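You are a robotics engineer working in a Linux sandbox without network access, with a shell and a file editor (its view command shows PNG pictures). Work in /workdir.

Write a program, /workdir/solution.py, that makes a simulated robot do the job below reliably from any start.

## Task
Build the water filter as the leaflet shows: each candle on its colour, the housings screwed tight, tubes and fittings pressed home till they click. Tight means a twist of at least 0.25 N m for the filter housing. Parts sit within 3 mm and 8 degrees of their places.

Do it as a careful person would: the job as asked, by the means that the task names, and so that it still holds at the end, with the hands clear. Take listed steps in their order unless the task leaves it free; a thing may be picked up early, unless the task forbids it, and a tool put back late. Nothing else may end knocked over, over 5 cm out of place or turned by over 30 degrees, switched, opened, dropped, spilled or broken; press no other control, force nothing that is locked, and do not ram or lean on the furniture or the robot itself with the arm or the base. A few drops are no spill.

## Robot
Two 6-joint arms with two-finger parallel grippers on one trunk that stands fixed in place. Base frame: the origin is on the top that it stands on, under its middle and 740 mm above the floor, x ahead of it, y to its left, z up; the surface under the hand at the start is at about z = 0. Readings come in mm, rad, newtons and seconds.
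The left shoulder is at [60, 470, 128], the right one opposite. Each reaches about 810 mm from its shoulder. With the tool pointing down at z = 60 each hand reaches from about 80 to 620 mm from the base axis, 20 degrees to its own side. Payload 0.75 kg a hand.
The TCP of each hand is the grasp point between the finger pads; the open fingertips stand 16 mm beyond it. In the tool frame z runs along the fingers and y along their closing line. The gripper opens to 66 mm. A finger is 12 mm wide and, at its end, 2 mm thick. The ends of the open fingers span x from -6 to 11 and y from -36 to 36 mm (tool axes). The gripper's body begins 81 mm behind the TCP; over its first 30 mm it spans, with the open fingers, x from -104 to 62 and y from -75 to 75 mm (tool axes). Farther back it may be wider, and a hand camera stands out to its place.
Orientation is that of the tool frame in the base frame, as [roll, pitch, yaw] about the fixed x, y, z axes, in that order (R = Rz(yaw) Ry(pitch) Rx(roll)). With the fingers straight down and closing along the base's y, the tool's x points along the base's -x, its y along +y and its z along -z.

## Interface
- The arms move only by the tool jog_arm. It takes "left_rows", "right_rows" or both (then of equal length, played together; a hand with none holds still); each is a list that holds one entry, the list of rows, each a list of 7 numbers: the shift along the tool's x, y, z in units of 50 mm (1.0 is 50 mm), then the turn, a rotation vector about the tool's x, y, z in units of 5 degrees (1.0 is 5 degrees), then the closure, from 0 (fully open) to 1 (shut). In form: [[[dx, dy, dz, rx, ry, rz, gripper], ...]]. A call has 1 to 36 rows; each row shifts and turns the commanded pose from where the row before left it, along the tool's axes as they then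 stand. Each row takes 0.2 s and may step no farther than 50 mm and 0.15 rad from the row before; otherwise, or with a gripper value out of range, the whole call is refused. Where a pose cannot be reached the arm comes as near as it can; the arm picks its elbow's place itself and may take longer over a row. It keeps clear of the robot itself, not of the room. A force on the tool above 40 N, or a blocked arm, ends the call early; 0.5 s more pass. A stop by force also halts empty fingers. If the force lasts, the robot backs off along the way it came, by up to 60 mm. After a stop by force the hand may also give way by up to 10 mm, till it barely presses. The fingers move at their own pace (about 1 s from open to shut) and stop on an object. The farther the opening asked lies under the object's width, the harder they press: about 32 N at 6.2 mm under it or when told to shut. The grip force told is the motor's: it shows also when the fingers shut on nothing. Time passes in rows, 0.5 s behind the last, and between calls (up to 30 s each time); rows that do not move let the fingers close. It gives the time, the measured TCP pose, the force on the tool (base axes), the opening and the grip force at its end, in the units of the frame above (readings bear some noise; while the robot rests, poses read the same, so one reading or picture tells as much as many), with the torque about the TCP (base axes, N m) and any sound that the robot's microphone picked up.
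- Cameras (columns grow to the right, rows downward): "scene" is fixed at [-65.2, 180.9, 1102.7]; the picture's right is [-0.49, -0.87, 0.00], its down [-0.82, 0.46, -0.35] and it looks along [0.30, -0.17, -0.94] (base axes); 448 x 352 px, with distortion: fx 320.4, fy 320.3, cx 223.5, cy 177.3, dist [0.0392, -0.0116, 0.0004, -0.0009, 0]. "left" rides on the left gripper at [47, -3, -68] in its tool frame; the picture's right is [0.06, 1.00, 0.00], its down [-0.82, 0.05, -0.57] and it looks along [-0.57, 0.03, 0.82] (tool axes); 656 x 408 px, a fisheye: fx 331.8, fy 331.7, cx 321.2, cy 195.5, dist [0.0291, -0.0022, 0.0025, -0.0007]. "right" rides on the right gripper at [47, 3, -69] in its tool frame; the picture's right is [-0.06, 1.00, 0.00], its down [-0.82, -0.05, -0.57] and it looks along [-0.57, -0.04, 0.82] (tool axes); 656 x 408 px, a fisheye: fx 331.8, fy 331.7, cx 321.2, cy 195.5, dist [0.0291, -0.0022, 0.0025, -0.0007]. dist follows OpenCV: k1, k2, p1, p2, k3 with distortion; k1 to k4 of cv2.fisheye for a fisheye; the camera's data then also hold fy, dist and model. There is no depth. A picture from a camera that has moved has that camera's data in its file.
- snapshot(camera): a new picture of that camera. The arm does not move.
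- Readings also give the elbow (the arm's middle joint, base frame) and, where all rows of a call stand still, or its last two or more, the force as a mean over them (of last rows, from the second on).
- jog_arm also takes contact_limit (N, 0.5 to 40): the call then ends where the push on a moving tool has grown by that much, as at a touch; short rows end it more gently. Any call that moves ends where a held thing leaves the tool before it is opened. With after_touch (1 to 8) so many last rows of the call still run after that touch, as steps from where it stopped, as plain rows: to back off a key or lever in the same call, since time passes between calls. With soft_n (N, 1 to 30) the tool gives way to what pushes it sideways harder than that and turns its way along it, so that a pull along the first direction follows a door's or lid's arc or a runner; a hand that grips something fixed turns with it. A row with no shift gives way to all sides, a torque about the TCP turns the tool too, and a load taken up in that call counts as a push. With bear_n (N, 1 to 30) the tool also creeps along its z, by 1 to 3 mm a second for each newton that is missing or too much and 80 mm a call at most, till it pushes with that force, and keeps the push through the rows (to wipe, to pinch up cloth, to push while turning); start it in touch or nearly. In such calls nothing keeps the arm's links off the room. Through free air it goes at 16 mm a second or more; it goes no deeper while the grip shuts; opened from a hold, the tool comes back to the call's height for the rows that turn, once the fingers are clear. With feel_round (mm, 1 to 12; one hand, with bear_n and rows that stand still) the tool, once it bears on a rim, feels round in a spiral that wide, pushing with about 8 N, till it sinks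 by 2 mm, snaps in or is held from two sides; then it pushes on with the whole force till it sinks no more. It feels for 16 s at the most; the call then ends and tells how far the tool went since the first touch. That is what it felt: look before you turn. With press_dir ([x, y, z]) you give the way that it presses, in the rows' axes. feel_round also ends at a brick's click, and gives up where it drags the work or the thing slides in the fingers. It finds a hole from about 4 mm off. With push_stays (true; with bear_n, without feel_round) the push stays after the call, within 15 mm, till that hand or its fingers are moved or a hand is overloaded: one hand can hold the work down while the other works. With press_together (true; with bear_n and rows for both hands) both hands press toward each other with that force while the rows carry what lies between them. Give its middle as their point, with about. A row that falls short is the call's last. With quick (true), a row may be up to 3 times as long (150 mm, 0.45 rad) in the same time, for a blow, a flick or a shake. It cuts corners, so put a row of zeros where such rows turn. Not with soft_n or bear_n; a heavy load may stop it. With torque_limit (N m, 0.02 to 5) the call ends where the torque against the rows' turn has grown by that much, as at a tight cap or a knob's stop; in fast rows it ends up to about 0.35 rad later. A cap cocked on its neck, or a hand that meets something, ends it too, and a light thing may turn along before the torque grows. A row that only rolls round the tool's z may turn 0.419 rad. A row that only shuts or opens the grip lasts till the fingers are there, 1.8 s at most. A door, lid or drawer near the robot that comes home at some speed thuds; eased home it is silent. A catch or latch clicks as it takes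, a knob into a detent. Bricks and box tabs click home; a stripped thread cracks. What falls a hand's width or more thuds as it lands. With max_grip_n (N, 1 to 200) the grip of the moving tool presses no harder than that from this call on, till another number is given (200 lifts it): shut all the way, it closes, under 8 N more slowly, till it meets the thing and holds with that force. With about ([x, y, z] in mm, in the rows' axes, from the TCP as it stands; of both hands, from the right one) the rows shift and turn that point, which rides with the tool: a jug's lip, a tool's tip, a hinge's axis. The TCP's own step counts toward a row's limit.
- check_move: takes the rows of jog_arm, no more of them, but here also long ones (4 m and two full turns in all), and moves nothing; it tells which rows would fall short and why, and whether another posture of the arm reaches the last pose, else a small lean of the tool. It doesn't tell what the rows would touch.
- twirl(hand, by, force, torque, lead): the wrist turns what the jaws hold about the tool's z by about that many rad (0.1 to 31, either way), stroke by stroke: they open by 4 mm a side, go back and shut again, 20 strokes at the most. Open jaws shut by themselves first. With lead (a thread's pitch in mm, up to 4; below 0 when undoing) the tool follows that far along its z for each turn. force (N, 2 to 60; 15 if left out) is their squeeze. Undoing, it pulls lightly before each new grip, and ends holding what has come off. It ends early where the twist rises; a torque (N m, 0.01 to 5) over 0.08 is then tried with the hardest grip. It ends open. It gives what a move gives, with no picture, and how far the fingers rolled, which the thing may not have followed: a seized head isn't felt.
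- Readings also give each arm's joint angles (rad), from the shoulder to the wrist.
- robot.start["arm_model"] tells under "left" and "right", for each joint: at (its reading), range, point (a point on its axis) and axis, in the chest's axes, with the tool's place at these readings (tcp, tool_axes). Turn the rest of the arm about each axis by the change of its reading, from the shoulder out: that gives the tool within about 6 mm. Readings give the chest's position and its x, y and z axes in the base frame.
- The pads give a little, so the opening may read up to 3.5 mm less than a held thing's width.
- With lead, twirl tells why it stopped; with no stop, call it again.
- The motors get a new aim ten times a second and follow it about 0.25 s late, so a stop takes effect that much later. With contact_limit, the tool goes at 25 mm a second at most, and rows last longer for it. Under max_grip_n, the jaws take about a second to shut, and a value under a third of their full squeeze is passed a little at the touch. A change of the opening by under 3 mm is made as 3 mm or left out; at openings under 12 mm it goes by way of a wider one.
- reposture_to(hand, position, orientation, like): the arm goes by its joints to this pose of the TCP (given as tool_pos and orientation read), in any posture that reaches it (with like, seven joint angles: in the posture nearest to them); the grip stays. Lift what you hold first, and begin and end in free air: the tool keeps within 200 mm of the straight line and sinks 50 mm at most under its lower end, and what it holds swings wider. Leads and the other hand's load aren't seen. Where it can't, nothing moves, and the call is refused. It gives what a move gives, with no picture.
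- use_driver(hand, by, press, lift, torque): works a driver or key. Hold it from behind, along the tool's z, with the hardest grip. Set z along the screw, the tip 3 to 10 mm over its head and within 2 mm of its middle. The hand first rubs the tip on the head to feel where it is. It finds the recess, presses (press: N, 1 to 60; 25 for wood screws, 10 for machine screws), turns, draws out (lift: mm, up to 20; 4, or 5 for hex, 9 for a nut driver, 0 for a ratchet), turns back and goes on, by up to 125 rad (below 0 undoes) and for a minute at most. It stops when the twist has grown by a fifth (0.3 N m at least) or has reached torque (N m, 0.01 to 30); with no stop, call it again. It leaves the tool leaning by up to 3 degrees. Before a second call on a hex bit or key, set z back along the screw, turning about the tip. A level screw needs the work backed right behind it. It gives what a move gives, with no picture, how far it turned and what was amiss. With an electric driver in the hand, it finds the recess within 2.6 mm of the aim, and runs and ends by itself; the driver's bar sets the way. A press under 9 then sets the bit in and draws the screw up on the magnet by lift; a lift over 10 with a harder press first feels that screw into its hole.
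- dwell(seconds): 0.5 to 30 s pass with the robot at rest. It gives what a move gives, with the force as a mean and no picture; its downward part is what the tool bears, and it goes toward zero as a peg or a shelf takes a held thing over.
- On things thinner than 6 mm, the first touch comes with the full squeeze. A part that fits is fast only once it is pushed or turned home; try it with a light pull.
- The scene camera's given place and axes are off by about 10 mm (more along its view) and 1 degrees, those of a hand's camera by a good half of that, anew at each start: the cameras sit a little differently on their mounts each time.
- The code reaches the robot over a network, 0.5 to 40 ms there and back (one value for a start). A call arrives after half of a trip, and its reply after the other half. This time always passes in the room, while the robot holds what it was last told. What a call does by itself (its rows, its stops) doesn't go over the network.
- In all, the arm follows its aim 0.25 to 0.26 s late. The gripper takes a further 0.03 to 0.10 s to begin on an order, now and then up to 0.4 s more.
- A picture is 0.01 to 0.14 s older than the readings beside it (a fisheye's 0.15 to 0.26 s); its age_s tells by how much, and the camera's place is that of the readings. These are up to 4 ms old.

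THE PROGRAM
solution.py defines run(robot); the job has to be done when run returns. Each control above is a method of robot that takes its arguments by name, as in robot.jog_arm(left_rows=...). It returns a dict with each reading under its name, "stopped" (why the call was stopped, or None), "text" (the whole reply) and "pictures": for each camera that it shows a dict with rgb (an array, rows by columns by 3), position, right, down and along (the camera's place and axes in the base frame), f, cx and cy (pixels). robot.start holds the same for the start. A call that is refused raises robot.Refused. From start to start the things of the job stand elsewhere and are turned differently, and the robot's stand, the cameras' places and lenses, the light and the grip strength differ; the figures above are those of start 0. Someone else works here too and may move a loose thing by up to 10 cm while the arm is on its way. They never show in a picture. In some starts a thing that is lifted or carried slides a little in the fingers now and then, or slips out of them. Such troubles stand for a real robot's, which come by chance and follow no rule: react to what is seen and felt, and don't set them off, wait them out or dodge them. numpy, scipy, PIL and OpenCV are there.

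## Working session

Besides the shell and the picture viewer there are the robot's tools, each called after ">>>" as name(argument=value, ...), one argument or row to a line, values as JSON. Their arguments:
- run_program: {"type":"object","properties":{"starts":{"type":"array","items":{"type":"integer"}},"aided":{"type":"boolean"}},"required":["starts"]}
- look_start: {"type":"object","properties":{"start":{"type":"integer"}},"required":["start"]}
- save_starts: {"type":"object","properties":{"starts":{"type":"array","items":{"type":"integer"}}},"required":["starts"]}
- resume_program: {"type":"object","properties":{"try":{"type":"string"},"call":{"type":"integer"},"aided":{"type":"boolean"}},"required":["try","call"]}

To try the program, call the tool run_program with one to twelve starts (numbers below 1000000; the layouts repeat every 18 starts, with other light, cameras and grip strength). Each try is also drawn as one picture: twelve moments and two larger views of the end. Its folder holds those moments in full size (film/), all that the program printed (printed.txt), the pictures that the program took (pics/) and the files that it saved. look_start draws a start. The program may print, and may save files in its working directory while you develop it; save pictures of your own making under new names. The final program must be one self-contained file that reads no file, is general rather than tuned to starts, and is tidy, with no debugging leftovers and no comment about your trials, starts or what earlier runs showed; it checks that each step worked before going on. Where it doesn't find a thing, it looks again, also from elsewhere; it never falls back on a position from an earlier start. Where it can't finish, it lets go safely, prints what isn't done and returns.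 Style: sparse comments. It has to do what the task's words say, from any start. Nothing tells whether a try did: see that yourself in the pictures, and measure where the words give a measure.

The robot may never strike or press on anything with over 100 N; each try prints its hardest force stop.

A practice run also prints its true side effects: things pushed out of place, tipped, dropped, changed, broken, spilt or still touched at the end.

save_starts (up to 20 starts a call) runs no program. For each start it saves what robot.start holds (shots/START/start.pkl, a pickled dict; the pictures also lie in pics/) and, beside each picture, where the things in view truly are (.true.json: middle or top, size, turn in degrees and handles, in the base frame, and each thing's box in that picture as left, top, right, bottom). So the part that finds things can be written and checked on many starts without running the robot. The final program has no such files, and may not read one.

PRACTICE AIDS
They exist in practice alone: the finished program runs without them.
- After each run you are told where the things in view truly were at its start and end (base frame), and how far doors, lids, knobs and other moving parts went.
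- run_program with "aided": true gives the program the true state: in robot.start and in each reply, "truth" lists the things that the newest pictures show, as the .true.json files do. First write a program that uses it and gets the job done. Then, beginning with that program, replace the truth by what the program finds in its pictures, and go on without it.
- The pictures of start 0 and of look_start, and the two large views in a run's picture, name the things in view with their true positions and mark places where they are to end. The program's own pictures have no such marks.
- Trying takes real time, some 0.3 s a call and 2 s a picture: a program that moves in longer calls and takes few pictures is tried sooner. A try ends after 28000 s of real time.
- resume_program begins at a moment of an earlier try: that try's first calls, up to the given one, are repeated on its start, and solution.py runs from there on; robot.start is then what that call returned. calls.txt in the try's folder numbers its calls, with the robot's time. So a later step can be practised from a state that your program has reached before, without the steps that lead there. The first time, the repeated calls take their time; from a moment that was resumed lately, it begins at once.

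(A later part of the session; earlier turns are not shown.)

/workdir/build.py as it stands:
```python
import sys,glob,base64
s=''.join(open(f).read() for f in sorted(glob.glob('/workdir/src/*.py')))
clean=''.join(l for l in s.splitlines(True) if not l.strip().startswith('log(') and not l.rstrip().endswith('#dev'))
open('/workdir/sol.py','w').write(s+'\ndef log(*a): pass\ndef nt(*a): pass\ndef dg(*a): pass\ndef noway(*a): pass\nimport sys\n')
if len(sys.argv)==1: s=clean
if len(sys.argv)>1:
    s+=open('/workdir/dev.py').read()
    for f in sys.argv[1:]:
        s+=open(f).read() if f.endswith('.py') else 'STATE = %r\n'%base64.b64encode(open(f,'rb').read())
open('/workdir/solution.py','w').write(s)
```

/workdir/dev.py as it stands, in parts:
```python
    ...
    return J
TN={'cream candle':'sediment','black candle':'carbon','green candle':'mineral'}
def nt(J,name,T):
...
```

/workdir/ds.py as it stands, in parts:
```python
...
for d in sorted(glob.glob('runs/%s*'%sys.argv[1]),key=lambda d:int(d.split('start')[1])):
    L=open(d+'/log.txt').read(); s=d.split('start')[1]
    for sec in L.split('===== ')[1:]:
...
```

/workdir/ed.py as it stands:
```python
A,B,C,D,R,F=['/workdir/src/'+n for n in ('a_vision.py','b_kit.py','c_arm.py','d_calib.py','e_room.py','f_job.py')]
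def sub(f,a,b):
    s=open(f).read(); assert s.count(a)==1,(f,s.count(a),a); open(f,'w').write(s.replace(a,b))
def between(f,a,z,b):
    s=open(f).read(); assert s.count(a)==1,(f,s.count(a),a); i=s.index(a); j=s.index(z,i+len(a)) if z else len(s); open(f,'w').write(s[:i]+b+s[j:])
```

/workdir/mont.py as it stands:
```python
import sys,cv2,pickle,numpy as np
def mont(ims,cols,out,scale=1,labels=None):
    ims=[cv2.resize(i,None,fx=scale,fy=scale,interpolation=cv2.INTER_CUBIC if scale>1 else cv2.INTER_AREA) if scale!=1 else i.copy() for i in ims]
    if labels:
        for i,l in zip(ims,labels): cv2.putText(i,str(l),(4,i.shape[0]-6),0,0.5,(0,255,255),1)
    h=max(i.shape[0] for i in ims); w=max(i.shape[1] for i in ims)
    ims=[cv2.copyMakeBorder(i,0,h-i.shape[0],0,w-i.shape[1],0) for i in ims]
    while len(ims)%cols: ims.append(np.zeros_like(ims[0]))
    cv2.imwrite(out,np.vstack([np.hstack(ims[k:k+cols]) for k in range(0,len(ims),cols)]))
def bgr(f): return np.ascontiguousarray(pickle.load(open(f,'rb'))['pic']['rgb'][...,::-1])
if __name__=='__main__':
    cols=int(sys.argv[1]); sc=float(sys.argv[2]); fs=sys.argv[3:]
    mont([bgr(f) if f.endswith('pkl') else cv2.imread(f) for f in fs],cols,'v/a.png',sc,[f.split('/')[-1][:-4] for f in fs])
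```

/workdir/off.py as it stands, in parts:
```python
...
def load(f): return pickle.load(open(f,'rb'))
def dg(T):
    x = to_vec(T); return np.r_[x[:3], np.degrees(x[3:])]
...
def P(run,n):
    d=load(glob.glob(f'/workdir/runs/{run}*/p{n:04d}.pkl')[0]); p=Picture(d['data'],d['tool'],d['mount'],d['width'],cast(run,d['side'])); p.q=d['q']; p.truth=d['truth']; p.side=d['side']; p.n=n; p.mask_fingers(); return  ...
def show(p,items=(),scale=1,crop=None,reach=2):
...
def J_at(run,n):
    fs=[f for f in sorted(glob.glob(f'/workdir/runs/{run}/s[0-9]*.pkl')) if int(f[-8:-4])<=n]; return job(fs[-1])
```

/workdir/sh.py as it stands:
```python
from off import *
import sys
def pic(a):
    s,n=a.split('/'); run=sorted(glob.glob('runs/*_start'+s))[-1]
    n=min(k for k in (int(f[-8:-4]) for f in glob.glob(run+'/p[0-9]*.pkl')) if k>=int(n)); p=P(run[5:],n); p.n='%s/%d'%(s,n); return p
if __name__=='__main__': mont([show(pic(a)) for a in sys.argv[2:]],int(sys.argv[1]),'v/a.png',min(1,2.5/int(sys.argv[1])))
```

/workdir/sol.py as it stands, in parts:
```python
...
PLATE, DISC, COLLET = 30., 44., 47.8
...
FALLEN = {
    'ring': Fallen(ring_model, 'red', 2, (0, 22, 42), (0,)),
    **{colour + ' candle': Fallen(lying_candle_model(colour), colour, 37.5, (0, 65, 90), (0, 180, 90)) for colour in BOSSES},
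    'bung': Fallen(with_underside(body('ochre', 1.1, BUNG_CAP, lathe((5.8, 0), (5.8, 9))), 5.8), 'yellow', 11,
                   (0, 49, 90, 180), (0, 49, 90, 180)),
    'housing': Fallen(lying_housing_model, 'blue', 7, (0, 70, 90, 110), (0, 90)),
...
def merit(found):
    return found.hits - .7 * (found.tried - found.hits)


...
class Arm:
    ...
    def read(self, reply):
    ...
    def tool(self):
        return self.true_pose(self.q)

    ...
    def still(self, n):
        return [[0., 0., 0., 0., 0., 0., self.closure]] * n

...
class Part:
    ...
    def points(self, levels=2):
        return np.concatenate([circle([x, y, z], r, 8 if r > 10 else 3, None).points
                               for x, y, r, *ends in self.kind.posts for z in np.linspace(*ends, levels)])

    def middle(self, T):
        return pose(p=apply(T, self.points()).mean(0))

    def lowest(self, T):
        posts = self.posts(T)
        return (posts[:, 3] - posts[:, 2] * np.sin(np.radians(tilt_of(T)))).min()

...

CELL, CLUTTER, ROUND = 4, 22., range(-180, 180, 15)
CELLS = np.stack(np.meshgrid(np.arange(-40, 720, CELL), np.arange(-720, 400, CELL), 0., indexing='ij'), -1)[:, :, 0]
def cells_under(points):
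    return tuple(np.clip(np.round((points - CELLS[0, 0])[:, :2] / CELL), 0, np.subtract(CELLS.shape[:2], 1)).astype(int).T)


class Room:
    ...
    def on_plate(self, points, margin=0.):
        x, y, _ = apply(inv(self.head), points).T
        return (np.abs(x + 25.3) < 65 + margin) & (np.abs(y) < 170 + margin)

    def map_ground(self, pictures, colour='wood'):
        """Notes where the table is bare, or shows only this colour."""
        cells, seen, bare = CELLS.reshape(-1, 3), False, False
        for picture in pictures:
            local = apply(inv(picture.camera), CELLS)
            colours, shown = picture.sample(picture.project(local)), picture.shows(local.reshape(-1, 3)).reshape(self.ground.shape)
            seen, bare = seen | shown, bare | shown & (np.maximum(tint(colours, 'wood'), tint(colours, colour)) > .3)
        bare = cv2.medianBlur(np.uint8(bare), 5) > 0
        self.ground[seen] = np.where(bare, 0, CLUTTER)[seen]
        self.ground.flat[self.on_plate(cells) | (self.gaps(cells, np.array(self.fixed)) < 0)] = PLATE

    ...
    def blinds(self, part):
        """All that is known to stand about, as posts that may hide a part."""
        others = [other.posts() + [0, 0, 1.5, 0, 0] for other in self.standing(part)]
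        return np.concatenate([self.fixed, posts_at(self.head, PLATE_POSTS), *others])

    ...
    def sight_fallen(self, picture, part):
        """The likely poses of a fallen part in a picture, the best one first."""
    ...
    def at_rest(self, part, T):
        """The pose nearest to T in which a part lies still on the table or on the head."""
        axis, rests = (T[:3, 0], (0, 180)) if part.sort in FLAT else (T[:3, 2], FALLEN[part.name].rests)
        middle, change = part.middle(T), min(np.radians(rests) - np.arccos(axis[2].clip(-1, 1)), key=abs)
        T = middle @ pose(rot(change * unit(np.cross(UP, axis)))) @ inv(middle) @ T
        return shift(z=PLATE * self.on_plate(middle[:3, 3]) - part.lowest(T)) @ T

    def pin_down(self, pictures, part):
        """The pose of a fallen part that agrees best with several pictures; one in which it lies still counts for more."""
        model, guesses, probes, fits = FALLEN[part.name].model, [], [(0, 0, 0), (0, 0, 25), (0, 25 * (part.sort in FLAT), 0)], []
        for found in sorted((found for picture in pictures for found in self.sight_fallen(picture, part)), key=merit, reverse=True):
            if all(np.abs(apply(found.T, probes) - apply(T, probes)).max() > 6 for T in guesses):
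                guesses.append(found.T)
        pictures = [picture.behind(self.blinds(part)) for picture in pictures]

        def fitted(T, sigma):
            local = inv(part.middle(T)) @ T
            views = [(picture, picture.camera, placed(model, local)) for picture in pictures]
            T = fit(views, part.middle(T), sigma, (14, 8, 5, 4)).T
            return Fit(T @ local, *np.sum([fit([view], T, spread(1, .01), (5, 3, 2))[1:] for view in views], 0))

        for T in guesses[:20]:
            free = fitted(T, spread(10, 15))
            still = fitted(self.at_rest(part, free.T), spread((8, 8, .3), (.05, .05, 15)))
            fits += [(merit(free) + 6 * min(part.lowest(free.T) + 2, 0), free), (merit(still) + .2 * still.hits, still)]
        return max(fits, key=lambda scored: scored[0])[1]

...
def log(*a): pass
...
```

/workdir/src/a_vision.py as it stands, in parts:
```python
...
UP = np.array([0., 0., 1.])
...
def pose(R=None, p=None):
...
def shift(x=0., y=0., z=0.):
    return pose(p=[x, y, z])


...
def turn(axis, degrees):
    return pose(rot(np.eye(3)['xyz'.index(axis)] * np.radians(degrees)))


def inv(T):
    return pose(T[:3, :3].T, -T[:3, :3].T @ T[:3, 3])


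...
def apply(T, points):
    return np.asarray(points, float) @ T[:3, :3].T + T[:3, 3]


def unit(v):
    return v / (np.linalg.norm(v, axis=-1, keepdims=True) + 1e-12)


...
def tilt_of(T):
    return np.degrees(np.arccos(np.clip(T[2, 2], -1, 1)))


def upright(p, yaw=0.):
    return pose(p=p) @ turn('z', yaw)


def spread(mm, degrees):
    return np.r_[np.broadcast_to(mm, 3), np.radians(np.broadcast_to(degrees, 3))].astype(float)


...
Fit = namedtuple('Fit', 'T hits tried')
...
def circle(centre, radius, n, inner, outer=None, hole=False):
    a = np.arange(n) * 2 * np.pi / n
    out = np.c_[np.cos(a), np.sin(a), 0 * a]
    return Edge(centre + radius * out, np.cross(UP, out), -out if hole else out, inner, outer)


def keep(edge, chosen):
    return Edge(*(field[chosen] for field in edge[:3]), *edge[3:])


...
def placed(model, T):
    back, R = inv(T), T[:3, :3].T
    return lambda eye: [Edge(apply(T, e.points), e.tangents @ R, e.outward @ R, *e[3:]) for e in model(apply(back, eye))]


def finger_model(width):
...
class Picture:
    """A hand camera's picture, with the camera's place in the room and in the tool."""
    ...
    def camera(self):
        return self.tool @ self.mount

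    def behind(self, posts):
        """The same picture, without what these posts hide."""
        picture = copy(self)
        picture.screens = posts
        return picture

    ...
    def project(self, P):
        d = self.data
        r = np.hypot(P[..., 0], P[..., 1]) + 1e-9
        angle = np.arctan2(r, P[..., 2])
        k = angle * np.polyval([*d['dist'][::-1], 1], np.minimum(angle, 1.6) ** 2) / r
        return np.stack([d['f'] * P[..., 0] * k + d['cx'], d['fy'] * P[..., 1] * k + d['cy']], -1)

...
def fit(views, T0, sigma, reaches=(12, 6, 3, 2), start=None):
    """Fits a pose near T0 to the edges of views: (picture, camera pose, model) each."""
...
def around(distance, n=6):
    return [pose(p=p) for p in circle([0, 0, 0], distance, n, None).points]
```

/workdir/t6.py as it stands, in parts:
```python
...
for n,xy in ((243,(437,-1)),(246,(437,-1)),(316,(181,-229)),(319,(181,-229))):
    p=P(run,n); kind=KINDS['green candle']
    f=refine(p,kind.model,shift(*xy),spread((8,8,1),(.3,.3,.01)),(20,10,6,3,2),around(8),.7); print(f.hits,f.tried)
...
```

>>> save_starts(
  starts=[1140,1141,1142,1143,1144,1145,1146,1147,1148,1149,1150,1151,1152,1153,1154,1155,1156,1157,1158,1159],
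)

```text
shots/1140: start.pkl, pics/000_scene.true.json, pics/000_right.true.json, pics/000_left.true.json
shots/1141: start.pkl, pics/000_scene.true.json, pics/000_right.true.json, pics/000_left.true.json
shots/1142: start.pkl, pics/000_scene.true.json, pics/000_right.true.json, pics/000_left.true.json
shots/1143: start.pkl, pics/000_scene.true.json, pics/000_right.true.json, pics/000_left.true.json
shots/1144: start.pkl, pics/000_scene.true.json, pics/000_right.true.json, pics/000_left.true.json
shots/1145: start.pkl, pics/000_scene.true.json, pics/000_right.true.json, pics/000_left.true.json
shots/1146: start.pkl, pics/000_scene.true.json, pics/000_right.true.json, pics/000_left.true.json
shots/1147: start.pkl, pics/000_scene.true.json, pics/000_right.true.json, pics/000_left.true.json
shots/1148: start.pkl, pics/000_scene.true.json, pics/000_right.true.json, pics/000_left.true.json
shots/1149: start.pkl, pics/000_scene.true.json, pics/000_right.true.json, pics/000_left.true.json
shots/1150: start.pkl, pics/000_scene.true.json, pics/000_right.true.json, pics/000_left.true.json
shots/1151: start.pkl, pics/000_scene.true.json, pics/000_right.true.json, pics/000_left.true.json
shots/1152: start.pkl, pics/000_scene.true.json, pics/000_right.true.json, pics/000_left.true.json
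shots/1153: start.pkl, pics/000_scene.true.json, pics/000_right.true.json, pics/000_left.true.json
shots/1154: start.pkl, pics/000_scene.true.json, pics/000_right.true.json, pics/000_left.true.json
shots/1155: start.pkl, pics/000_scene.true.json, pics/000_right.true.json, pics/000_left.true.json
shots/1156: start.pkl, pics/000_scene.true.json, pics/000_right.true.json, pics/000_left.true.json
shots/1157: start.pkl, pics/000_scene.true.json, pics/000_right.true.json, pics/000_left.true.json
shots/1158: start.pkl, pics/000_scene.true.json, pics/000_right.true.json, pics/000_left.true.json
shots/1159: start.pkl, pics/000_scene.true.json, pics/000_right.true.json, pics/000_left.true.json
```

>>> save_starts(
  starts=[1160,1161,1162,1163,1164,1165,1166,1167,1168,1169,1170,1171,1172,1173,1174,1175,1176,1177,1178,1179],
)

```text
shots/1160: start.pkl, pics/000_scene.true.json, pics/000_right.true.json, pics/000_left.true.json
shots/1161: start.pkl, pics/000_scene.true.json, pics/000_right.true.json, pics/000_left.true.json
shots/1162: start.pkl, pics/000_scene.true.json, pics/000_right.true.json, pics/000_left.true.json
shots/1163: start.pkl, pics/000_scene.true.json, pics/000_right.true.json, pics/000_left.true.json
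shots/1164: start.pkl, pics/000_scene.true.json, pics/000_right.true.json, pics/000_left.true.json
shots/1165: start.pkl, pics/000_scene.true.json, pics/000_right.true.json, pics/000_left.true.json
shots/1166: start.pkl, pics/000_scene.true.json, pics/000_right.true.json, pics/000_left.true.json
shots/1167: start.pkl, pics/000_scene.true.json, pics/000_right.true.json, pics/000_left.true.json
shots/1168: start.pkl, pics/000_scene.true.json, pics/000_right.true.json, pics/000_left.true.json
shots/1169: start.pkl, pics/000_scene.true.json, pics/000_right.true.json, pics/000_left.true.json
shots/1170: start.pkl, pics/000_scene.true.json, pics/000_right.true.json, pics/000_left.true.json
shots/1171: start.pkl, pics/000_scene.true.json, pics/000_right.true.json, pics/000_left.true.json
shots/1172: start.pkl, pics/000_scene.true.json, pics/000_right.true.json, pics/000_left.true.json
shots/1173: start.pkl, pics/000_scene.true.json, pics/000_right.true.json, pics/000_left.true.json
shots/1174: start.pkl, pics/000_scene.true.json, pics/000_right.true.json, pics/000_left.true.json
shots/1175: start.pkl, pics/000_scene.true.json, pics/000_right.true.json, pics/000_left.true.json
shots/1176: start.pkl, pics/000_scene.true.json, pics/000_right.true.json, pics/000_left.true.json
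shots/1177: start.pkl, pics/000_scene.true.json, pics/000_right.true.json, pics/000_left.true.json
shots/1178: start.pkl, pics/000_scene.true.json, pics/000_right.true.json, pics/000_left.true.json
shots/1179: start.pkl, pics/000_scene.true.json, pics/000_right.true.json, pics/000_left.true.json
```

>>> save_starts(
  starts=[1180,1181,1182,1183,1184,1185,1186,1187,1188,1189,1190,1191,1192,1193,1194,1195,1196,1197,1198,1199],
)

```text
shots/1180: start.pkl, pics/000_scene.true.json, pics/000_right.true.json, pics/000_left.true.json
shots/1181: start.pkl, pics/000_scene.true.json, pics/000_right.true.json, pics/000_left.true.json
shots/1182: start.pkl, pics/000_scene.true.json, pics/000_right.true.json, pics/000_left.true.json
shots/1183: start.pkl, pics/000_scene.true.json, pics/000_right.true.json, pics/000_left.true.json
shots/1184: start.pkl, pics/000_scene.true.json, pics/000_right.true.json, pics/000_left.true.json
shots/1185: start.pkl, pics/000_scene.true.json, pics/000_right.true.json, pics/000_left.true.json
shots/1186: start.pkl, pics/000_scene.true.json, pics/000_right.true.json, pics/000_left.true.json
shots/1187: start.pkl, pics/000_scene.true.json, pics/000_right.true.json, pics/000_left.true.json
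shots/1188: start.pkl, pics/000_scene.true.json, pics/000_right.true.json, pics/000_left.true.json
shots/1189: start.pkl, pics/000_scene.true.json, pics/000_right.true.json, pics/000_left.true.json
shots/1190: start.pkl, pics/000_scene.true.json, pics/000_right.true.json, pics/000_left.true.json
shots/1191: start.pkl, pics/000_scene.true.json, pics/000_right.true.json, pics/000_left.true.json
shots/1192: start.pkl, pics/000_scene.true.json, pics/000_right.true.json, pics/000_left.true.json
shots/1193: start.pkl, pics/000_scene.true.json, pics/000_right.true.json, pics/000_left.true.json
shots/1194: start.pkl, pics/000_scene.true.json, pics/000_right.true.json, pics/000_left.true.json
shots/1195: start.pkl, pics/000_scene.true.json, pics/000_right.true.json, pics/000_left.true.json
shots/1196: start.pkl, pics/000_scene.true.json, pics/000_right.true.json, pics/000_left.true.json
shots/1197: start.pkl, pics/000_scene.true.json, pics/000_right.true.json, pics/000_left.true.json
shots/1198: start.pkl, pics/000_scene.true.json, pics/000_right.true.json, pics/000_left.true.json
shots/1199: start.pkl, pics/000_scene.true.json, pics/000_right.true.json, pics/000_left.true.json
```

```bash
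cd /workdir; cat > tails.py <<'EOF'
from off import *
rows=[]
for f in sorted(glob.glob('shots/1???/start.pkl')):
    st=load(f); rb=type('R',(),dict(start=st))
    for side in ('right','left'):
        a=Arm(rb,side); m0=a.mount; p=Picture(st['pictures'][side],a.tool,a.mount,a.width)
        views=[(p,np.eye(4),finger_model(p.width))]; given,best=inv(m0),Fit(None,0,1)
        for depth,nudge in product((0,12,-12),[np.eye(4),*around(6),*around(12,12),*around(18,12)]):
            found=fit(views,given,spread(8,.5),(24,12,6,3,2),start=nudge@shift(z=depth)@given); best=found if found.hits>best.hits else best
            if best.hits>.8*best.tried: break
        rgb=st['pictures'][side]['rgb'].astype(np.float32); g=rgb.mean(2)
        noise=np.median(np.abs(g-cv2.blur(g,(3,3))))
        gs=cv2.GaussianBlur(g,(0,0),.7); g2=cv2.GaussianBlur(g,(0,0),2.5)
        gr=lambda x: np.hypot(*np.gradient(x))
        sharp=np.percentile(gr(gs),99.7)/np.percentile(gr(g2),99.7)
        uv=p.project(apply(best.T,[(0,s*45,-35) for s in (-1,1)])).astype(int)
        dark=rgb[(g<np.percentile(g,25))].mean(0)
        rows.append([int(f.split('/')[1]),side=='left',*dg(given@inv(best.T))[:3],best.hits/best.tried,np.percentile(g,90),noise,sharp,dark[0]/dark[1],dark[2]/dark[1],*a.tool[:3,3],a.q[2]])
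np.save('tails.npy',np.array(rows,float))
EOF
time python3 tails.py && python3 - <<'EOF'
import numpy as np
R=np.load('/workdir/tails.npy')
for k,n in enumerate('x y z fit bright noise sharp red blue tx ty tz q2'.split()):
    o=np.argsort(R[:,k+2]); f=lambda i:'%d%s:%.2f'%(R[i,0],'RL'[int(R[i,1])],R[i,k+2])
    print(n,'sd %.2f'%R[:,k+2].std(),*map(f,o[:4]),'...',*map(f,o[-4:]))
EOF
```

```text
x sd 3.36 1102R:-11.10 1183R:-8.05 1011R:-7.75 1102L:-7.73 ... 1168R:8.17 1182L:8.20 1022R:9.26 1142L:9.97
y sd 3.39 1199R:-11.07 1079L:-8.19 1159L:-6.81 1052R:-6.62 ... 1116R:7.87 1054L:9.46 1104R:10.83 1016L:11.72
z sd 6.79 1028L:-19.16 1070L:-18.63 1067R:-17.58 1084L:-16.48 ... 1061L:14.64 1169R:15.86 1032L:18.11 1131L:18.12
fit sd 0.05 1085R:0.52 1188L:0.76 1116R:0.76 1177R:0.78 ... 1198R:1.00 1004L:1.00 1003R:1.00 1002L:1.00
bright sd 21.66 1125R:118.00 1066R:133.00 1121R:133.00 1082R:135.33 ... 1101L:229.00 1003L:233.00 1057R:237.00 1098L:250.33
noise sd 0.28 1165R:0.37 1197R:0.41 1131R:0.41 1068L:0.41 ... 1025L:1.44 1035L:1.48 1160L:1.52 1145L:1.52
sharp sd 0.19 1196L:1.85 1111L:1.85 1046L:1.86 1147R:1.86 ... 1148R:2.61 1003L:2.61 1043R:2.67 1065L:2.69
red sd 0.04 1185L:0.92 1128R:0.92 1065L:0.92 1078R:0.95 ... 1184L:1.18 1181R:1.18 1150R:1.21 1125L:1.23
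blue sd 0.03 1061L:0.80 1069R:0.82 1011R:0.83 1083L:0.83 ... 1039L:0.99 1078R:1.00 1185L:1.00 1128R:1.03
tx sd 48.36 1136R:241.50 1137R:245.70 1113R:248.40 1016R:254.40 ... 1070R:405.20 1175R:405.50 1121R:407.20 1124R:410.50
ty sd 401.41 1020R:-493.00 1117R:-488.90 1153R:-479.50 1164R:-478.90 ... 1040L:472.00 1166L:472.10 1112L:472.10 1022L:472.20
tz sd 43.91 1163L:201.20 1168L:201.20 1090L:201.30 1127L:201.30 ... 1050R:362.60 1155R:363.60 1118R:366.90 1166R:368.00
q2 sd 0.32 1072L:0.26 1114L:0.27 1069L:0.28 1188L:0.28 ... 1004R:1.84 1158R:1.84 1184R:1.88 1194R:1.90
real	0m33.311s
user	0m33.062s
sys	0m0.311s
```

```bash
cd /workdir && rm -rf shots/1??? && cat > t15.py <<'EOF'
from off import *
run='044_start191'; J=J_at(run,756); part=next(p for p in J.room.parts if p.name=='gauge'); part.lost=True
ps=[P(run,n).behind(J.room.blinds(part)) for n in (747,750,753,756)]
model=FALLEN['gauge'].model
best=None
for yaw in range(-40,41,10):
    T=upright([358,146,41],yaw)@turn('y',90)@shift(z=-21)
    local=inv(part.middle(T))@T; views=[(p,p.camera,placed(model,local)) for p in ps]
    f=fit(views,part.middle(T),spread((8,8,.3),(.05,.05,15)),(14,8,5,4))
    per=[fit([v],f.T,spread(1,.01),(5,3,2))[1:] for v in views]; h=np.sum(per,0)
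    print(yaw,(f.T@local)[:3,3],(f.T@local)[:3,2],per,h[0]/h[1])
    if best is None or h[0]>best[0]: best=h[0],f.T@local
T=best[1]
mont([show(p,[(T,model)],3,(apply(T,[0,0,25]),70),3) for p in ps],4,'v/a.png')
EOF
python3 t15.py
```

```text
-40 [335.14 154.84  40.58] [ 0.98 -0.22 -0.  ] [(48, 120), (27, 127), (34, 97), (44, 125)] 0.326226012793177
-30 [334.65 153.91  40.72] [ 0.98 -0.19 -0.  ] [(56, 120), (25, 127), (25, 99), (45, 125)] 0.3205944798301486
-20 [334.59 152.66  40.58] [ 0.99 -0.15 -0.  ] [(66, 125), (25, 127), (19, 99), (48, 124)] 0.33263157894736844
-10 [337.48 147.69  39.36] [ 1.   -0.01  0.  ] [(81, 124), (30, 105), (57, 174), (78, 125)] 0.4659090909090909
0 [337.85 147.44  39.92] [ 1.   -0.01  0.  ] [(80, 124), (24, 107), (74, 174), (78, 125)] 0.4830188679245283
10 [338.06 146.73  40.37] [ 1.  0. -0.] [(89, 126), (35, 105), (109, 174), (65, 124)] 0.5633270321361059
20 [336.9  141.62  39.58] [ 0.98  0.18 -0.  ] [(71, 124), (25, 108), (59, 177), (49, 123)] 0.38345864661654133
30 [336.53 138.88  40.07] [ 0.97  0.26 -0.  ] [(60, 127), (22, 105), (47, 177), (49, 125)] 0.3333333333333333
40 [336.66 138.23  40.09] [ 0.96  0.28 -0.  ] [(60, 127), (18, 105), (48, 178), (46, 123)] 0.3227016885553471
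```

View /workdir/v/a.png

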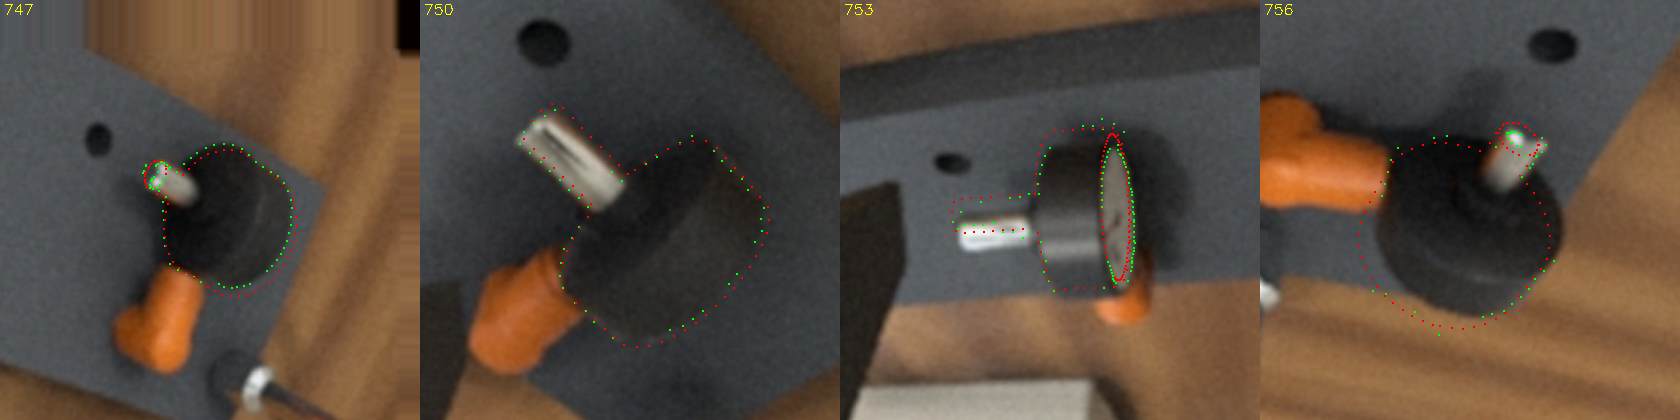

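```bash
cd /workdir && cat > pd.py <<'EOF'
from off import *
import re,sys
TN={'cream candle':'sediment','black candle':'carbon','green candle':'mineral'}
for d in sorted(glob.glob('runs/'+sys.argv[1])):
    run=d[5:]; L=open(d+'/log.txt').read(); ns=sorted(int(f[-8:-4]) for f in glob.glob(d+'/p[0-9]*.pkl'))
    for sec in L.split('===== ')[1:]:
        name=re.match(r'[a-z ]+',sec)[0].strip()
        if name not in FALLEN: continue
        for m in list(re.finditer(r' sought (\d+) .*\n(?:   #.*\n| tight.*\n)* lies (\d+) (.*)',sec))[:int(sys.argv[2])]:
            a,b=int(m[1]),int(m[2]); J=J_at(run,a)
            cands=[p for p in J.room.parts if p.name==name and not p.done]
            part=min(cands,key=lambda p:np.inf if p.T is None else np.linalg.norm(p.T[:3,3]-J.right.points[1])); part.lost=True; part.T=None
            ps=[P(run,n) for n in ns if a<=n<=b]
            try: f=J.room.pin_down(ps,part)
            except ValueError: print(run[-3:],name,b,'none'); continue
            old=re.sub(r'(\d)\.\d*',r'\1',re.sub(' +',' ',m[3]))
            print(run[-3:],name,b,f.T[:3,3].round(),round(tilt_of(f.T)),round(part.lowest(f.T)),'%.2f'%(f.hits/f.tried),'| was',old,flush=True)
EOF
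cat > e2.py <<'EOF'
from ed import *
sub(R,'''        return shift(z=PLATE * self.on_plate(middle[:3, 3]) - part.lowest(T)) @ T
''','''        return shift(z=min(self.levels(middle[:3, 3]) - part.lowest(T), key=abs)) @ T
''')
sub(R,'''in which a part lies still on the table or on the head."""''','''in which a part lies still."""''')
sub(R,'''    def map_ground(''','''    def levels(self, spot):
        """The heights at which a thing can lie there: on the head, on the table or on a tray."""
        return np.array([PLATE] if self.on_plate(spot) else [0, TRAY] if self.ground[cells_under(spot[None])][0] > 0 else [0])

    def map_ground(''')
sub(R,'''CELL, CLUTTER, ROUND = 4, 22., range''','''CELL, TRAY, CLUTTER, ROUND = 4, 20., 22., range''')
sub(R,'''        for found in sorted((found for picture in pictures for found in self.sight_fallen(picture, part)), key=merit, reverse=True):
            if all(np.abs(apply(found.T, probes) - apply(T, probes)).max() > 6 for T in guesses):
                guesses.append(found.T)
''','''        sightings = [(found, picture.camera[:3, 3]) for picture in pictures for found in self.sight_fallen(picture, part)]
        for found, eye in sorted(sightings, key=lambda sighting: -merit(sighting[0])):
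            middle = part.middle(found.T)[:3, 3]
            rise = max(self.levels(middle).max() - part.lowest(found.T), 0)
            for guess in (found.T, pose(p=rise * (eye - middle) / max(eye[2] - middle[2], 50)) @ found.T):
                if all(np.abs(apply(guess, probes) - apply(T, probes)).max() > 6 for T in guesses):
                    guesses.append(guess)
''')
sub(R,'guesses[:20]:','guesses[:32]:')
EOF
cp -r src src_044; python3 e2.py && python3 build.py exp.py && (export OMP_NUM_THREADS=1 OPENBLAS_NUM_THREADS=1; python3 pd.py '044_start19[0-5]' 8 > a.txt & python3 pd.py '044_start19[6-9]' 2 > b.txt; python3 pd.py '044_start20*' 4 >> b.txt; python3 pd.py '043_start180' 3 >> b.txt; wait; cat a.txt b.txt)
```

```text
190 gauge 815 [335.  16.  -3.] 1 -3 0.47 | was [335 16 -2] 1 -2 335 712 TRUE [311, 28] z[0, 42] tilt 0 yaw -89
191 gauge 720 [337. 145.  41.] 90 21 0.62 | was [391 111 63] 172 18 70 363 TRUE [358, 146] z[20, 63] tilt 90 yaw -88
191 gauge 756 [338. 148.  39.] 90 19 0.47 | was [350 149 33] 100 5 156 469 TRUE [358, 146] z[20, 63] tilt 90 yaw -88
191 gauge 759 [  43. -372.   51.] 158 5 0.70 | was [ 42 -372 49] 157 3 33 50 TRUE [358, 146] z[20, 63] tilt 90 yaw -88
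191 gauge 816 [338. 148.  39.] 90 19 0.43 | was [348 148 31 ] 96 6 170 465 TRUE [358, 146] z[20, 63] tilt 90 yaw -88
191 gauge 876 [338. 148.  39.] 90 19 0.51 | was [348 148 31 ] 96 7 190 477 TRUE [358, 146] z[20, 63] tilt 90 yaw -88
191 gauge 936 [374. 141.  66.] 163 20 0.33 | was [348 148 31] 96 7 167 473 TRUE [358, 146] z[20, 63] tilt 90 yaw -88
191 gauge 987 [401. 112.  15.] 61 11 0.19 | was [378 148 68] 173 24 149 482 TRUE [358, 146] z[20, 63] tilt 90 yaw -88
191 gauge 1005 [352. 149.  34.] 104 4 0.37 | was [373 138 65] 160 19 152 466 TRUE [358, 146] z[20, 63] tilt 90 yaw -88
191 elbow 1092 [352. -76.   8.] 90 0 0.69 | was [351 -76 7] 89 -0 233 333 TRUE [352, -55] z[0, 16] tilt 90 yaw -164
191 elbow 1111 [341. -32.   7.] 90 -1 0.84 | was [340 -32 7] 90 -0 300 383 TRUE [334, -12] z[0, 16] tilt 90 yaw -144
191 elbow 1140 [ 79. 108.   7.] 90 -1 0.76 | was [ 78 108 6] 90 -1 312 413 TRUE [93, 88] z[0, 16] tilt 90 yaw 54
191 elbow 1185 [289. -53.  29.] 7 28 0.54 | was [289 -52 28] 6 28 168 308 TRUE [285, -45] z[31, 72] tilt 0 yaw -41
192 ring 99 [ 240. -451.   17.] 0 17 0.89 | was [ 240 -450 16] 2 14 409 480 TRUE [237, -454] z[16, 20] tilt 0 yaw -87
192 gauge 771 [239.   1.  28.] 73 17 0.60 | was [238 0 28] 72 17 376 632 TRUE [237, 19] z[8, 63] tilt 74 yaw -117
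192 gauge 807 [239. -50.  29.] 1 29 0.64 | was [238 -50 28] 1 28 469 720 TRUE [238, -52] z[31, 73] tilt 0 yaw 160
194 gauge 813 [236. -10.  29.] 2 29 0.47 | was [236 -9 28] 1 28 193 400 TRUE [244, -19] z[30, 72] tilt 0 yaw -96
194 knob 976 [ 263. -317.   29.] 0 29 0.69 | was [ 263 -317 29] 0 29 252 368 
195 gauge 811 [132. -72.  42.] 180 0 0.73 | was [131 -72 42 ] 179 0 360 494 TRUE [133, -72] z[0, 42] tilt 180 yaw -79
196 gauge 792 [371. 130.  19.] 2 19 0.58 | was [370 130 18] 1 18 420 722 TRUE [373, 130] z[21, 63] tilt 0 yaw -96
196 elbow 897 [393.  85.  38.] 84 19 0.56 | was [393 84 38] 84 19 221 409 TRUE [397, 105] z[21, 51] tilt 90 yaw -95
196 elbow 932 [151. 140.   7.] 90 -1 0.68 | was [150 140 6] 90 -1 288 422 TRUE [174, 143] z[0, 16] tilt 90 yaw -98
197 housing 454 [345. -93.  28.] 90 0 0.73 | was [344 -92 28] 90 0 446 602 TRUE [401, -92] z[-12, 68] tilt 91 yaw -79
197 housing 487 [  56. -150.   28.] 90 0 0.78 | was [ 56 -149 27] 90 -0 479 618 TRUE [104, -122] z[-10, 67] tilt 91 yaw -54
197 gauge 849 [325.  41.   0.] 2 0 0.54 | was [324 40 0] 2 -0 393 711 TRUE [334, 33] z[0, 42] tilt 0 yaw -92
198 ring 98 [ 263. -432.   11.] 23 0 0.86 | was [ 263 -432 11] 22 0 410 480 TRUE [261, -433] z[-1, 27] tilt 23 yaw -80
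198 gauge 883 [325.  23.  41.] 180 -1 0.67 | was [325 22 40] 179 -1 327 487 TRUE [314, 89] z[84, 126] tilt 1 yaw -91
198 gauge 917 [ 118. -101.   42.] 180 0 0.76 | was [ 118 -101 41] 179 -0 377 496 TRUE [117, -101] z[0, 42] tilt 180 yaw 101
199 cream candle 288 [ 463. -141.   18.] 90 0 0.89 | was [ 391 -119 18 ] 90 -0 379 429 TRUE [438, -128] z[-7, 45] tilt 90 yaw -107
199 cream candle 320 [ 464. -142.   18.] 90 -1 0.90 | was [ 463 -141 18] 89 -0 468 533 TRUE [437, -130] z[-7, 43] tilt 90 yaw -107
199 gauge 886 [221.  22.  -1.] 1 -1 0.64 | was [221 22 -1] 0 -1 434 681 TRUE [231, 23] z[0, 42] tilt 0 yaw -96
200 gauge 731 [238.  33.   1.] 35 -2 0.45 | was [237 32 0] 35 -2 316 689 TRUE [217, 25] z[-13, 52] tilt 34 yaw -80
200 gauge 757 none
200 gauge 786 [230.  26.  -0.] 22 -2 0.44 | was [229 26 -0] 21 -2 309 716 TRUE [212, 22] z[-7, 49] tilt 22 yaw -76
200 gauge 798 [230.  27.  -0.] 23 -2 0.43 | was [229 27 -0] 22 -2 306 718 TRUE [212, 22] z[-7, 49] tilt 22 yaw -76
200 knob 1162 [ 377. -540.    0.] 0 0 0.71 | was [ 376 -540 0 ] 0 0 269 373 
201 gauge 823 [309. -18.  40.] 180 -2 0.67 | was [309 -18 40] 179 -1 313 476 TRUE [261, 45] z[85, 129] tilt 2 yaw -89
201 gauge 854 [ 405. -412.   41.] 180 -1 0.62 | was [ 404 -411 41] 179 -0 311 496 TRUE [402, -405] z[0, 42] tilt 180 yaw 42
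201 gauge 884 [ 126. -176.   19.] 90 -1 0.61 | was [ 125 -176 18] 90 -1 345 560 TRUE [103, -186] z[-7, 47] tilt 90 yaw -53
201 gauge 921 [215. -88.  30.] 1 30 0.54 | was [214 -87 29] 0 29 400 723 TRUE [208, -83] z[31, 73] tilt 0 yaw 152
201 knob 1071 [ 350. -349.   14.] 90 1 0.77 | was [ 349 -348 14] 89 0 317 410 
201 knob 1101 [ 406. -385.   13.] 90 0 0.75 | was [ 400 -402 12] 89 -0 294 391 
201 knob 1252 [ 403. -397.   19.] 170 -2 0.72 | was [ 403 -397 18] 169 -2 334 461 
201 knob 1286 [ 399. -381.   13.] 90 0 0.72 | was [ 399 -381 13] 90 -0 275 386 
180 gauge 893 [308.  44.  19.] 90 -1 0.56 | was [213 98 40 ] 172 -3 91 279 TRUE [327, 38] z[-6, 46] tilt 90 yaw -101
180 gauge 905 [308.  42.  18.] 90 -2 0.56 | was [214 102 42] 179 0 93 288 TRUE [327, 38] z[-6, 46] tilt 90 yaw -101
180 gauge 923 [308.  44.  19.] 90 -1 0.58 | was [353 40 42] 179 0 74 264 TRUE [327, 38] z[-6, 46] tilt 90 yaw -101
```

```bash
cd /workdir && cat > e2.py <<'EOF'
from ed import *
between(B,'''    edges = [keep(edge, np.abs(edge.points[:, 2] - 23) > 3.5)''','''

def lying_spout_model''','''    steepness = unit(eye - 42 * UP)[2]
    edge = keep(edge, (np.abs(edge.points[:, 2] - 23) > 3.5) & ((edge.points[:, 2] < 41.5) | (steepness < .4)))
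    edges = [edge, keep(edge._replace(inner='black'), edge.points[:, 2] > 23)]
    return edges + [circle([0, 0, 42], 18.3, 70, 'pale', 'dark')] * bool(steepness > .15)
''')
EOF
python3 e2.py && python3 build.py exp.py && sed -i "s/if name not in FALLEN: continue/if name not in FALLEN or len(sys.argv)>3 and name!=sys.argv[3]: continue/" pd.py && (export OMP_NUM_THREADS=1 OPENBLAS_NUM_THREADS=1; python3 pd.py '044_start19[0-5]' 8 gauge > a.txt & python3 pd.py '044_start19[6-9]' 2 gauge > b.txt; python3 pd.py '044_start20*' 10 gauge >> b.txt; python3 pd.py '043_start180' 3 gauge >> b.txt; wait; cat a.txt b.txt | sed 's/| was.*TRUE//'); python3 sh.py 3 201/1107 201/1119 201/1124 201/1128 201/1144 201/1163
```

```text
190 gauge 815 [336.  16.  -2.] 2 -2 0.48  [311, 28] z[0, 42] tilt 0 yaw -89
191 gauge 720 [337. 145.  41.] 90 21 0.66  [358, 146] z[20, 63] tilt 90 yaw -88
191 gauge 756 [338. 148.  39.] 90 19 0.47  [358, 146] z[20, 63] tilt 90 yaw -88
191 gauge 759 [  43. -372.   51.] 158 5 0.70  [358, 146] z[20, 63] tilt 90 yaw -88
191 gauge 816 [338. 148.  39.] 90 19 0.43  [358, 146] z[20, 63] tilt 90 yaw -88
191 gauge 876 [338. 148.  39.] 90 19 0.51  [358, 146] z[20, 63] tilt 90 yaw -88
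191 gauge 936 [374. 141.  66.] 163 20 0.33  [358, 146] z[20, 63] tilt 90 yaw -88
191 gauge 987 [338. 146.  40.] 90 20 0.56  [358, 146] z[20, 63] tilt 90 yaw -88
191 gauge 1005 [352. 149.  34.] 104 4 0.37  [358, 146] z[20, 63] tilt 90 yaw -88
192 gauge 771 [239.   1.  28.] 73 17 0.71  [237, 19] z[8, 63] tilt 74 yaw -117
192 gauge 807 [240. -51.  29.] 2 29 0.63  [238, -52] z[31, 73] tilt 0 yaw 160
194 gauge 813 [237. -10.  29.] 0 29 0.60  [244, -19] z[30, 72] tilt 0 yaw -96
195 gauge 811 [132. -72.  42.] 180 0 0.73  [133, -72] z[0, 42] tilt 180 yaw -79
196 gauge 792 [371. 130.  19.] 1 19 0.69  [373, 130] z[21, 63] tilt 0 yaw -96
197 gauge 849 [325.  40.   0.] 3 0 0.59  [334, 33] z[0, 42] tilt 0 yaw -92
198 gauge 883 [325.  23.  41.] 180 -1 0.67  [314, 89] z[84, 126] tilt 1 yaw -91
198 gauge 917 [ 118. -101.   42.] 180 0 0.76  [117, -101] z[0, 42] tilt 180 yaw 101
199 gauge 886 [222.  22.  -1.] 0 -1 0.69  [231, 23] z[0, 42] tilt 0 yaw -96
200 gauge 731 [237.  31.   1.] 34 -2 0.51  [217, 25] z[-13, 52] tilt 34 yaw -80
200 gauge 757 [238.  31.   1.] 34 -2 0.50  [217, 25] z[-13, 52] tilt 34 yaw -80
200 gauge 786 none
200 gauge 798 [230.  25.   1.] 23 -1 0.49  [212, 22] z[-7, 49] tilt 22 yaw -76
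200 gauge 843 none
200 gauge 855 [230.  25.   0.] 22 -2 0.51  [212, 22] z[-7, 49] tilt 22 yaw -76
200 gauge 867 [230.  24.   0.] 22 -2 0.49  [212, 22] z[-7, 49] tilt 22 yaw -76
200 gauge 891 [ 427. -375.   77.] 163 31 0.57  [212, 22] z[-7, 49] tilt 22 yaw -76
200 gauge 912 [ 105. -391.   42.] 180 0 0.24  [212, 22] z[-7, 49] tilt 22 yaw -76
200 gauge 918 [ 478. -423.   42.] 180 0 0.46  [212, 22] z[-7, 49] tilt 22 yaw -76
201 gauge 823 [309. -18.  40.] 180 -2 0.67  [261, 45] z[85, 129] tilt 2 yaw -89
201 gauge 854 [ 405. -412.   41.] 180 -1 0.62  [402, -405] z[0, 42] tilt 180 yaw 42
201 gauge 884 [ 126. -176.   19.] 90 -1 0.65  [103, -186] z[-7, 47] tilt 90 yaw -53
201 gauge 921 [215. -87.  30.] 1 30 0.57  [208, -83] z[31, 73] tilt 0 yaw 152
180 gauge 893 [308.  44.  19.] 90 -1 0.56  [327, 38] z[-6, 46] tilt 90 yaw -101
180 gauge 905 [308.  42.  18.] 90 -2 0.56  [327, 38] z[-6, 46] tilt 90 yaw -101
180 gauge 923 [308.  44.  19.] 90 -1 0.63  [327, 38] z[-6, 46] tilt 90 yaw -101
```

View /workdir/v/a.png

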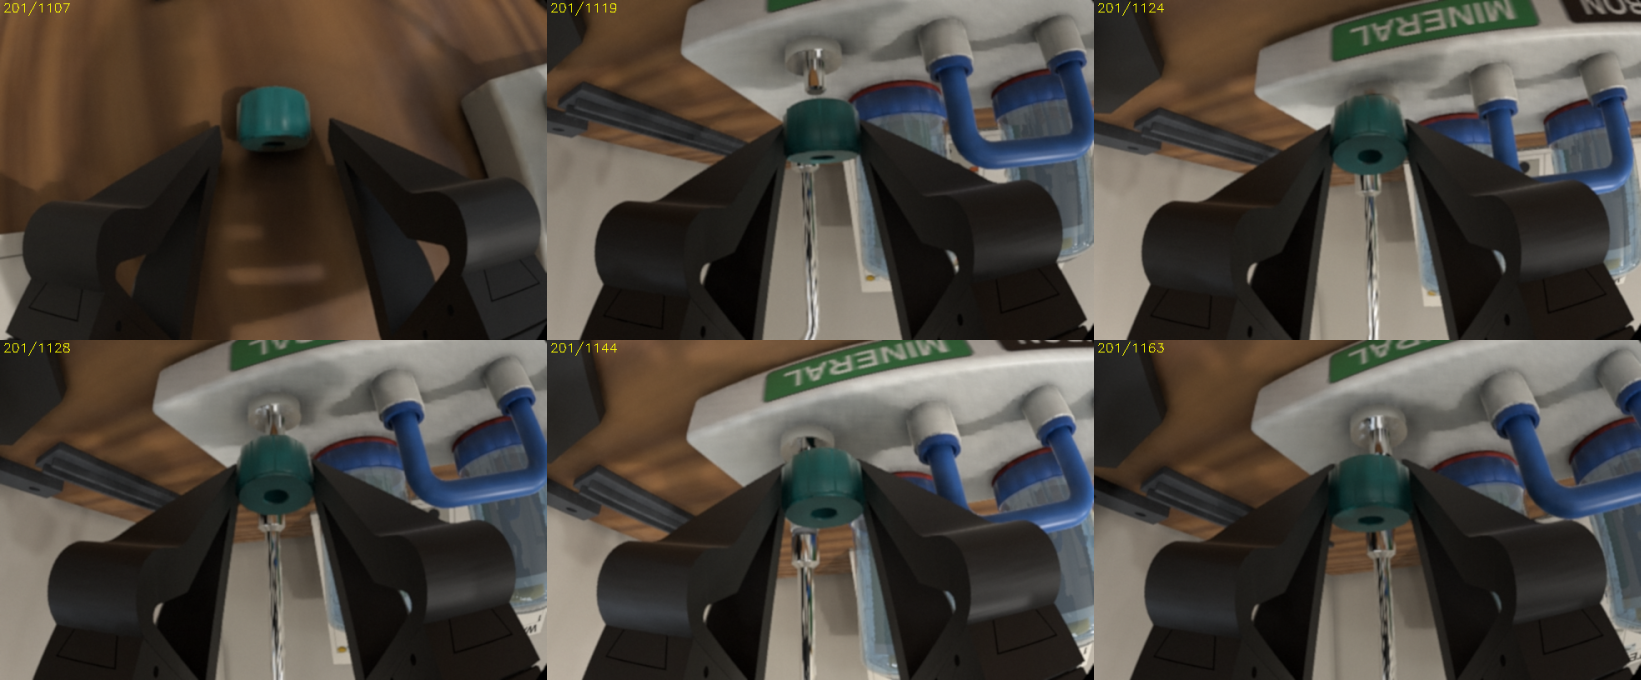

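```bash
cd /workdir && grep -n "def with_underside" -A10 src/b_kit.py; grep -n "KNOB" src/b_kit.py; grep -n "def knob_model" -A8 src/b_kit.py; cat > t15.py <<'EOF'
from off import *
run='044_start201'; J=J_at(run,1100); part=next(p for p in J.room.parts if p.name=='knob'); part.lost=True; part.T=None
ims=[]
for ns in ((1062,1065,1068,1071),(1092,1095,1098,1101),(1277,1280,1283,1286)):
    ps=[P(run,n) for n in ns]; f=J.room.pin_down(ps,part); print(f.T[:3,3],f.T[:3,2],f[1:])
    ims+=[show(p,[(f.T,FALLEN['knob'].model)],4,(apply(f.T,[0,0,9]),42),3) for p in ps]
mont(ims,4,'v/a.png')
EOF
python3 t15.py
```

```text
137:def with_underside(model, radius):
138-    return lambda eye: model(eye) + [circle([0, 0, 0], radius, 20, None)] * bool(unit(eye)[2] < -.25)
139-
140-
141-def lying_candle_model(colour):
142-    def model(eye):
143-        ends = outline([lathe((19, 0), (19, 75))], eye, 2, None)
144-        return [keep(ends, np.abs(ends.points[:, 2] - 37.5) > 34), *flanks(post(8, 67, 26), 18.5, eye, colour),
145-                seam(18.8, 4.8, -1, eye, colour), seam(18.8, 70.2, 1, eye, colour)]
146-    return model
147-
44:KNOB = np.r_[lathe((14, 1), (14, 15.5), n=10), lathe((11, 19))]
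69:    edge = outline([KNOB], eye, .7, 'petrol')
180:    'knob': Fallen(with_underside(body('petrol', 1., KNOB), 3), 'teal', 9.5, (0, 90, 180), (0, 90, 180)),
67:def knob_model(eye):
68-    """The knob's glossy side mirrors the ground, so only its top rim can be trusted."""
69-    edge = outline([KNOB], eye, .7, 'petrol')
70-    return [keep(edge, edge.points[:, 2] > 12)]
71-
72-
73-def gauge_model(eye):
74-    return [circle([0, 0, 42], 18.3, 90, 'white', 'dark'), near(circle([0, 0, 26.7], 20, 60, None), eye, .05)]
75-
[ 349.97 -348.98   14.33] [-0.32  0.95  0.  ] (np.int64(317), np.int64(411))
[ 406.43 -384.98   13.3 ] [-0.32 -0.95  0.  ] (np.int64(292), np.int64(389))
[ 399.07 -381.45   13.46] [ 0.32 -0.95 -0.  ] (np.int64(277), np.int64(386))
```

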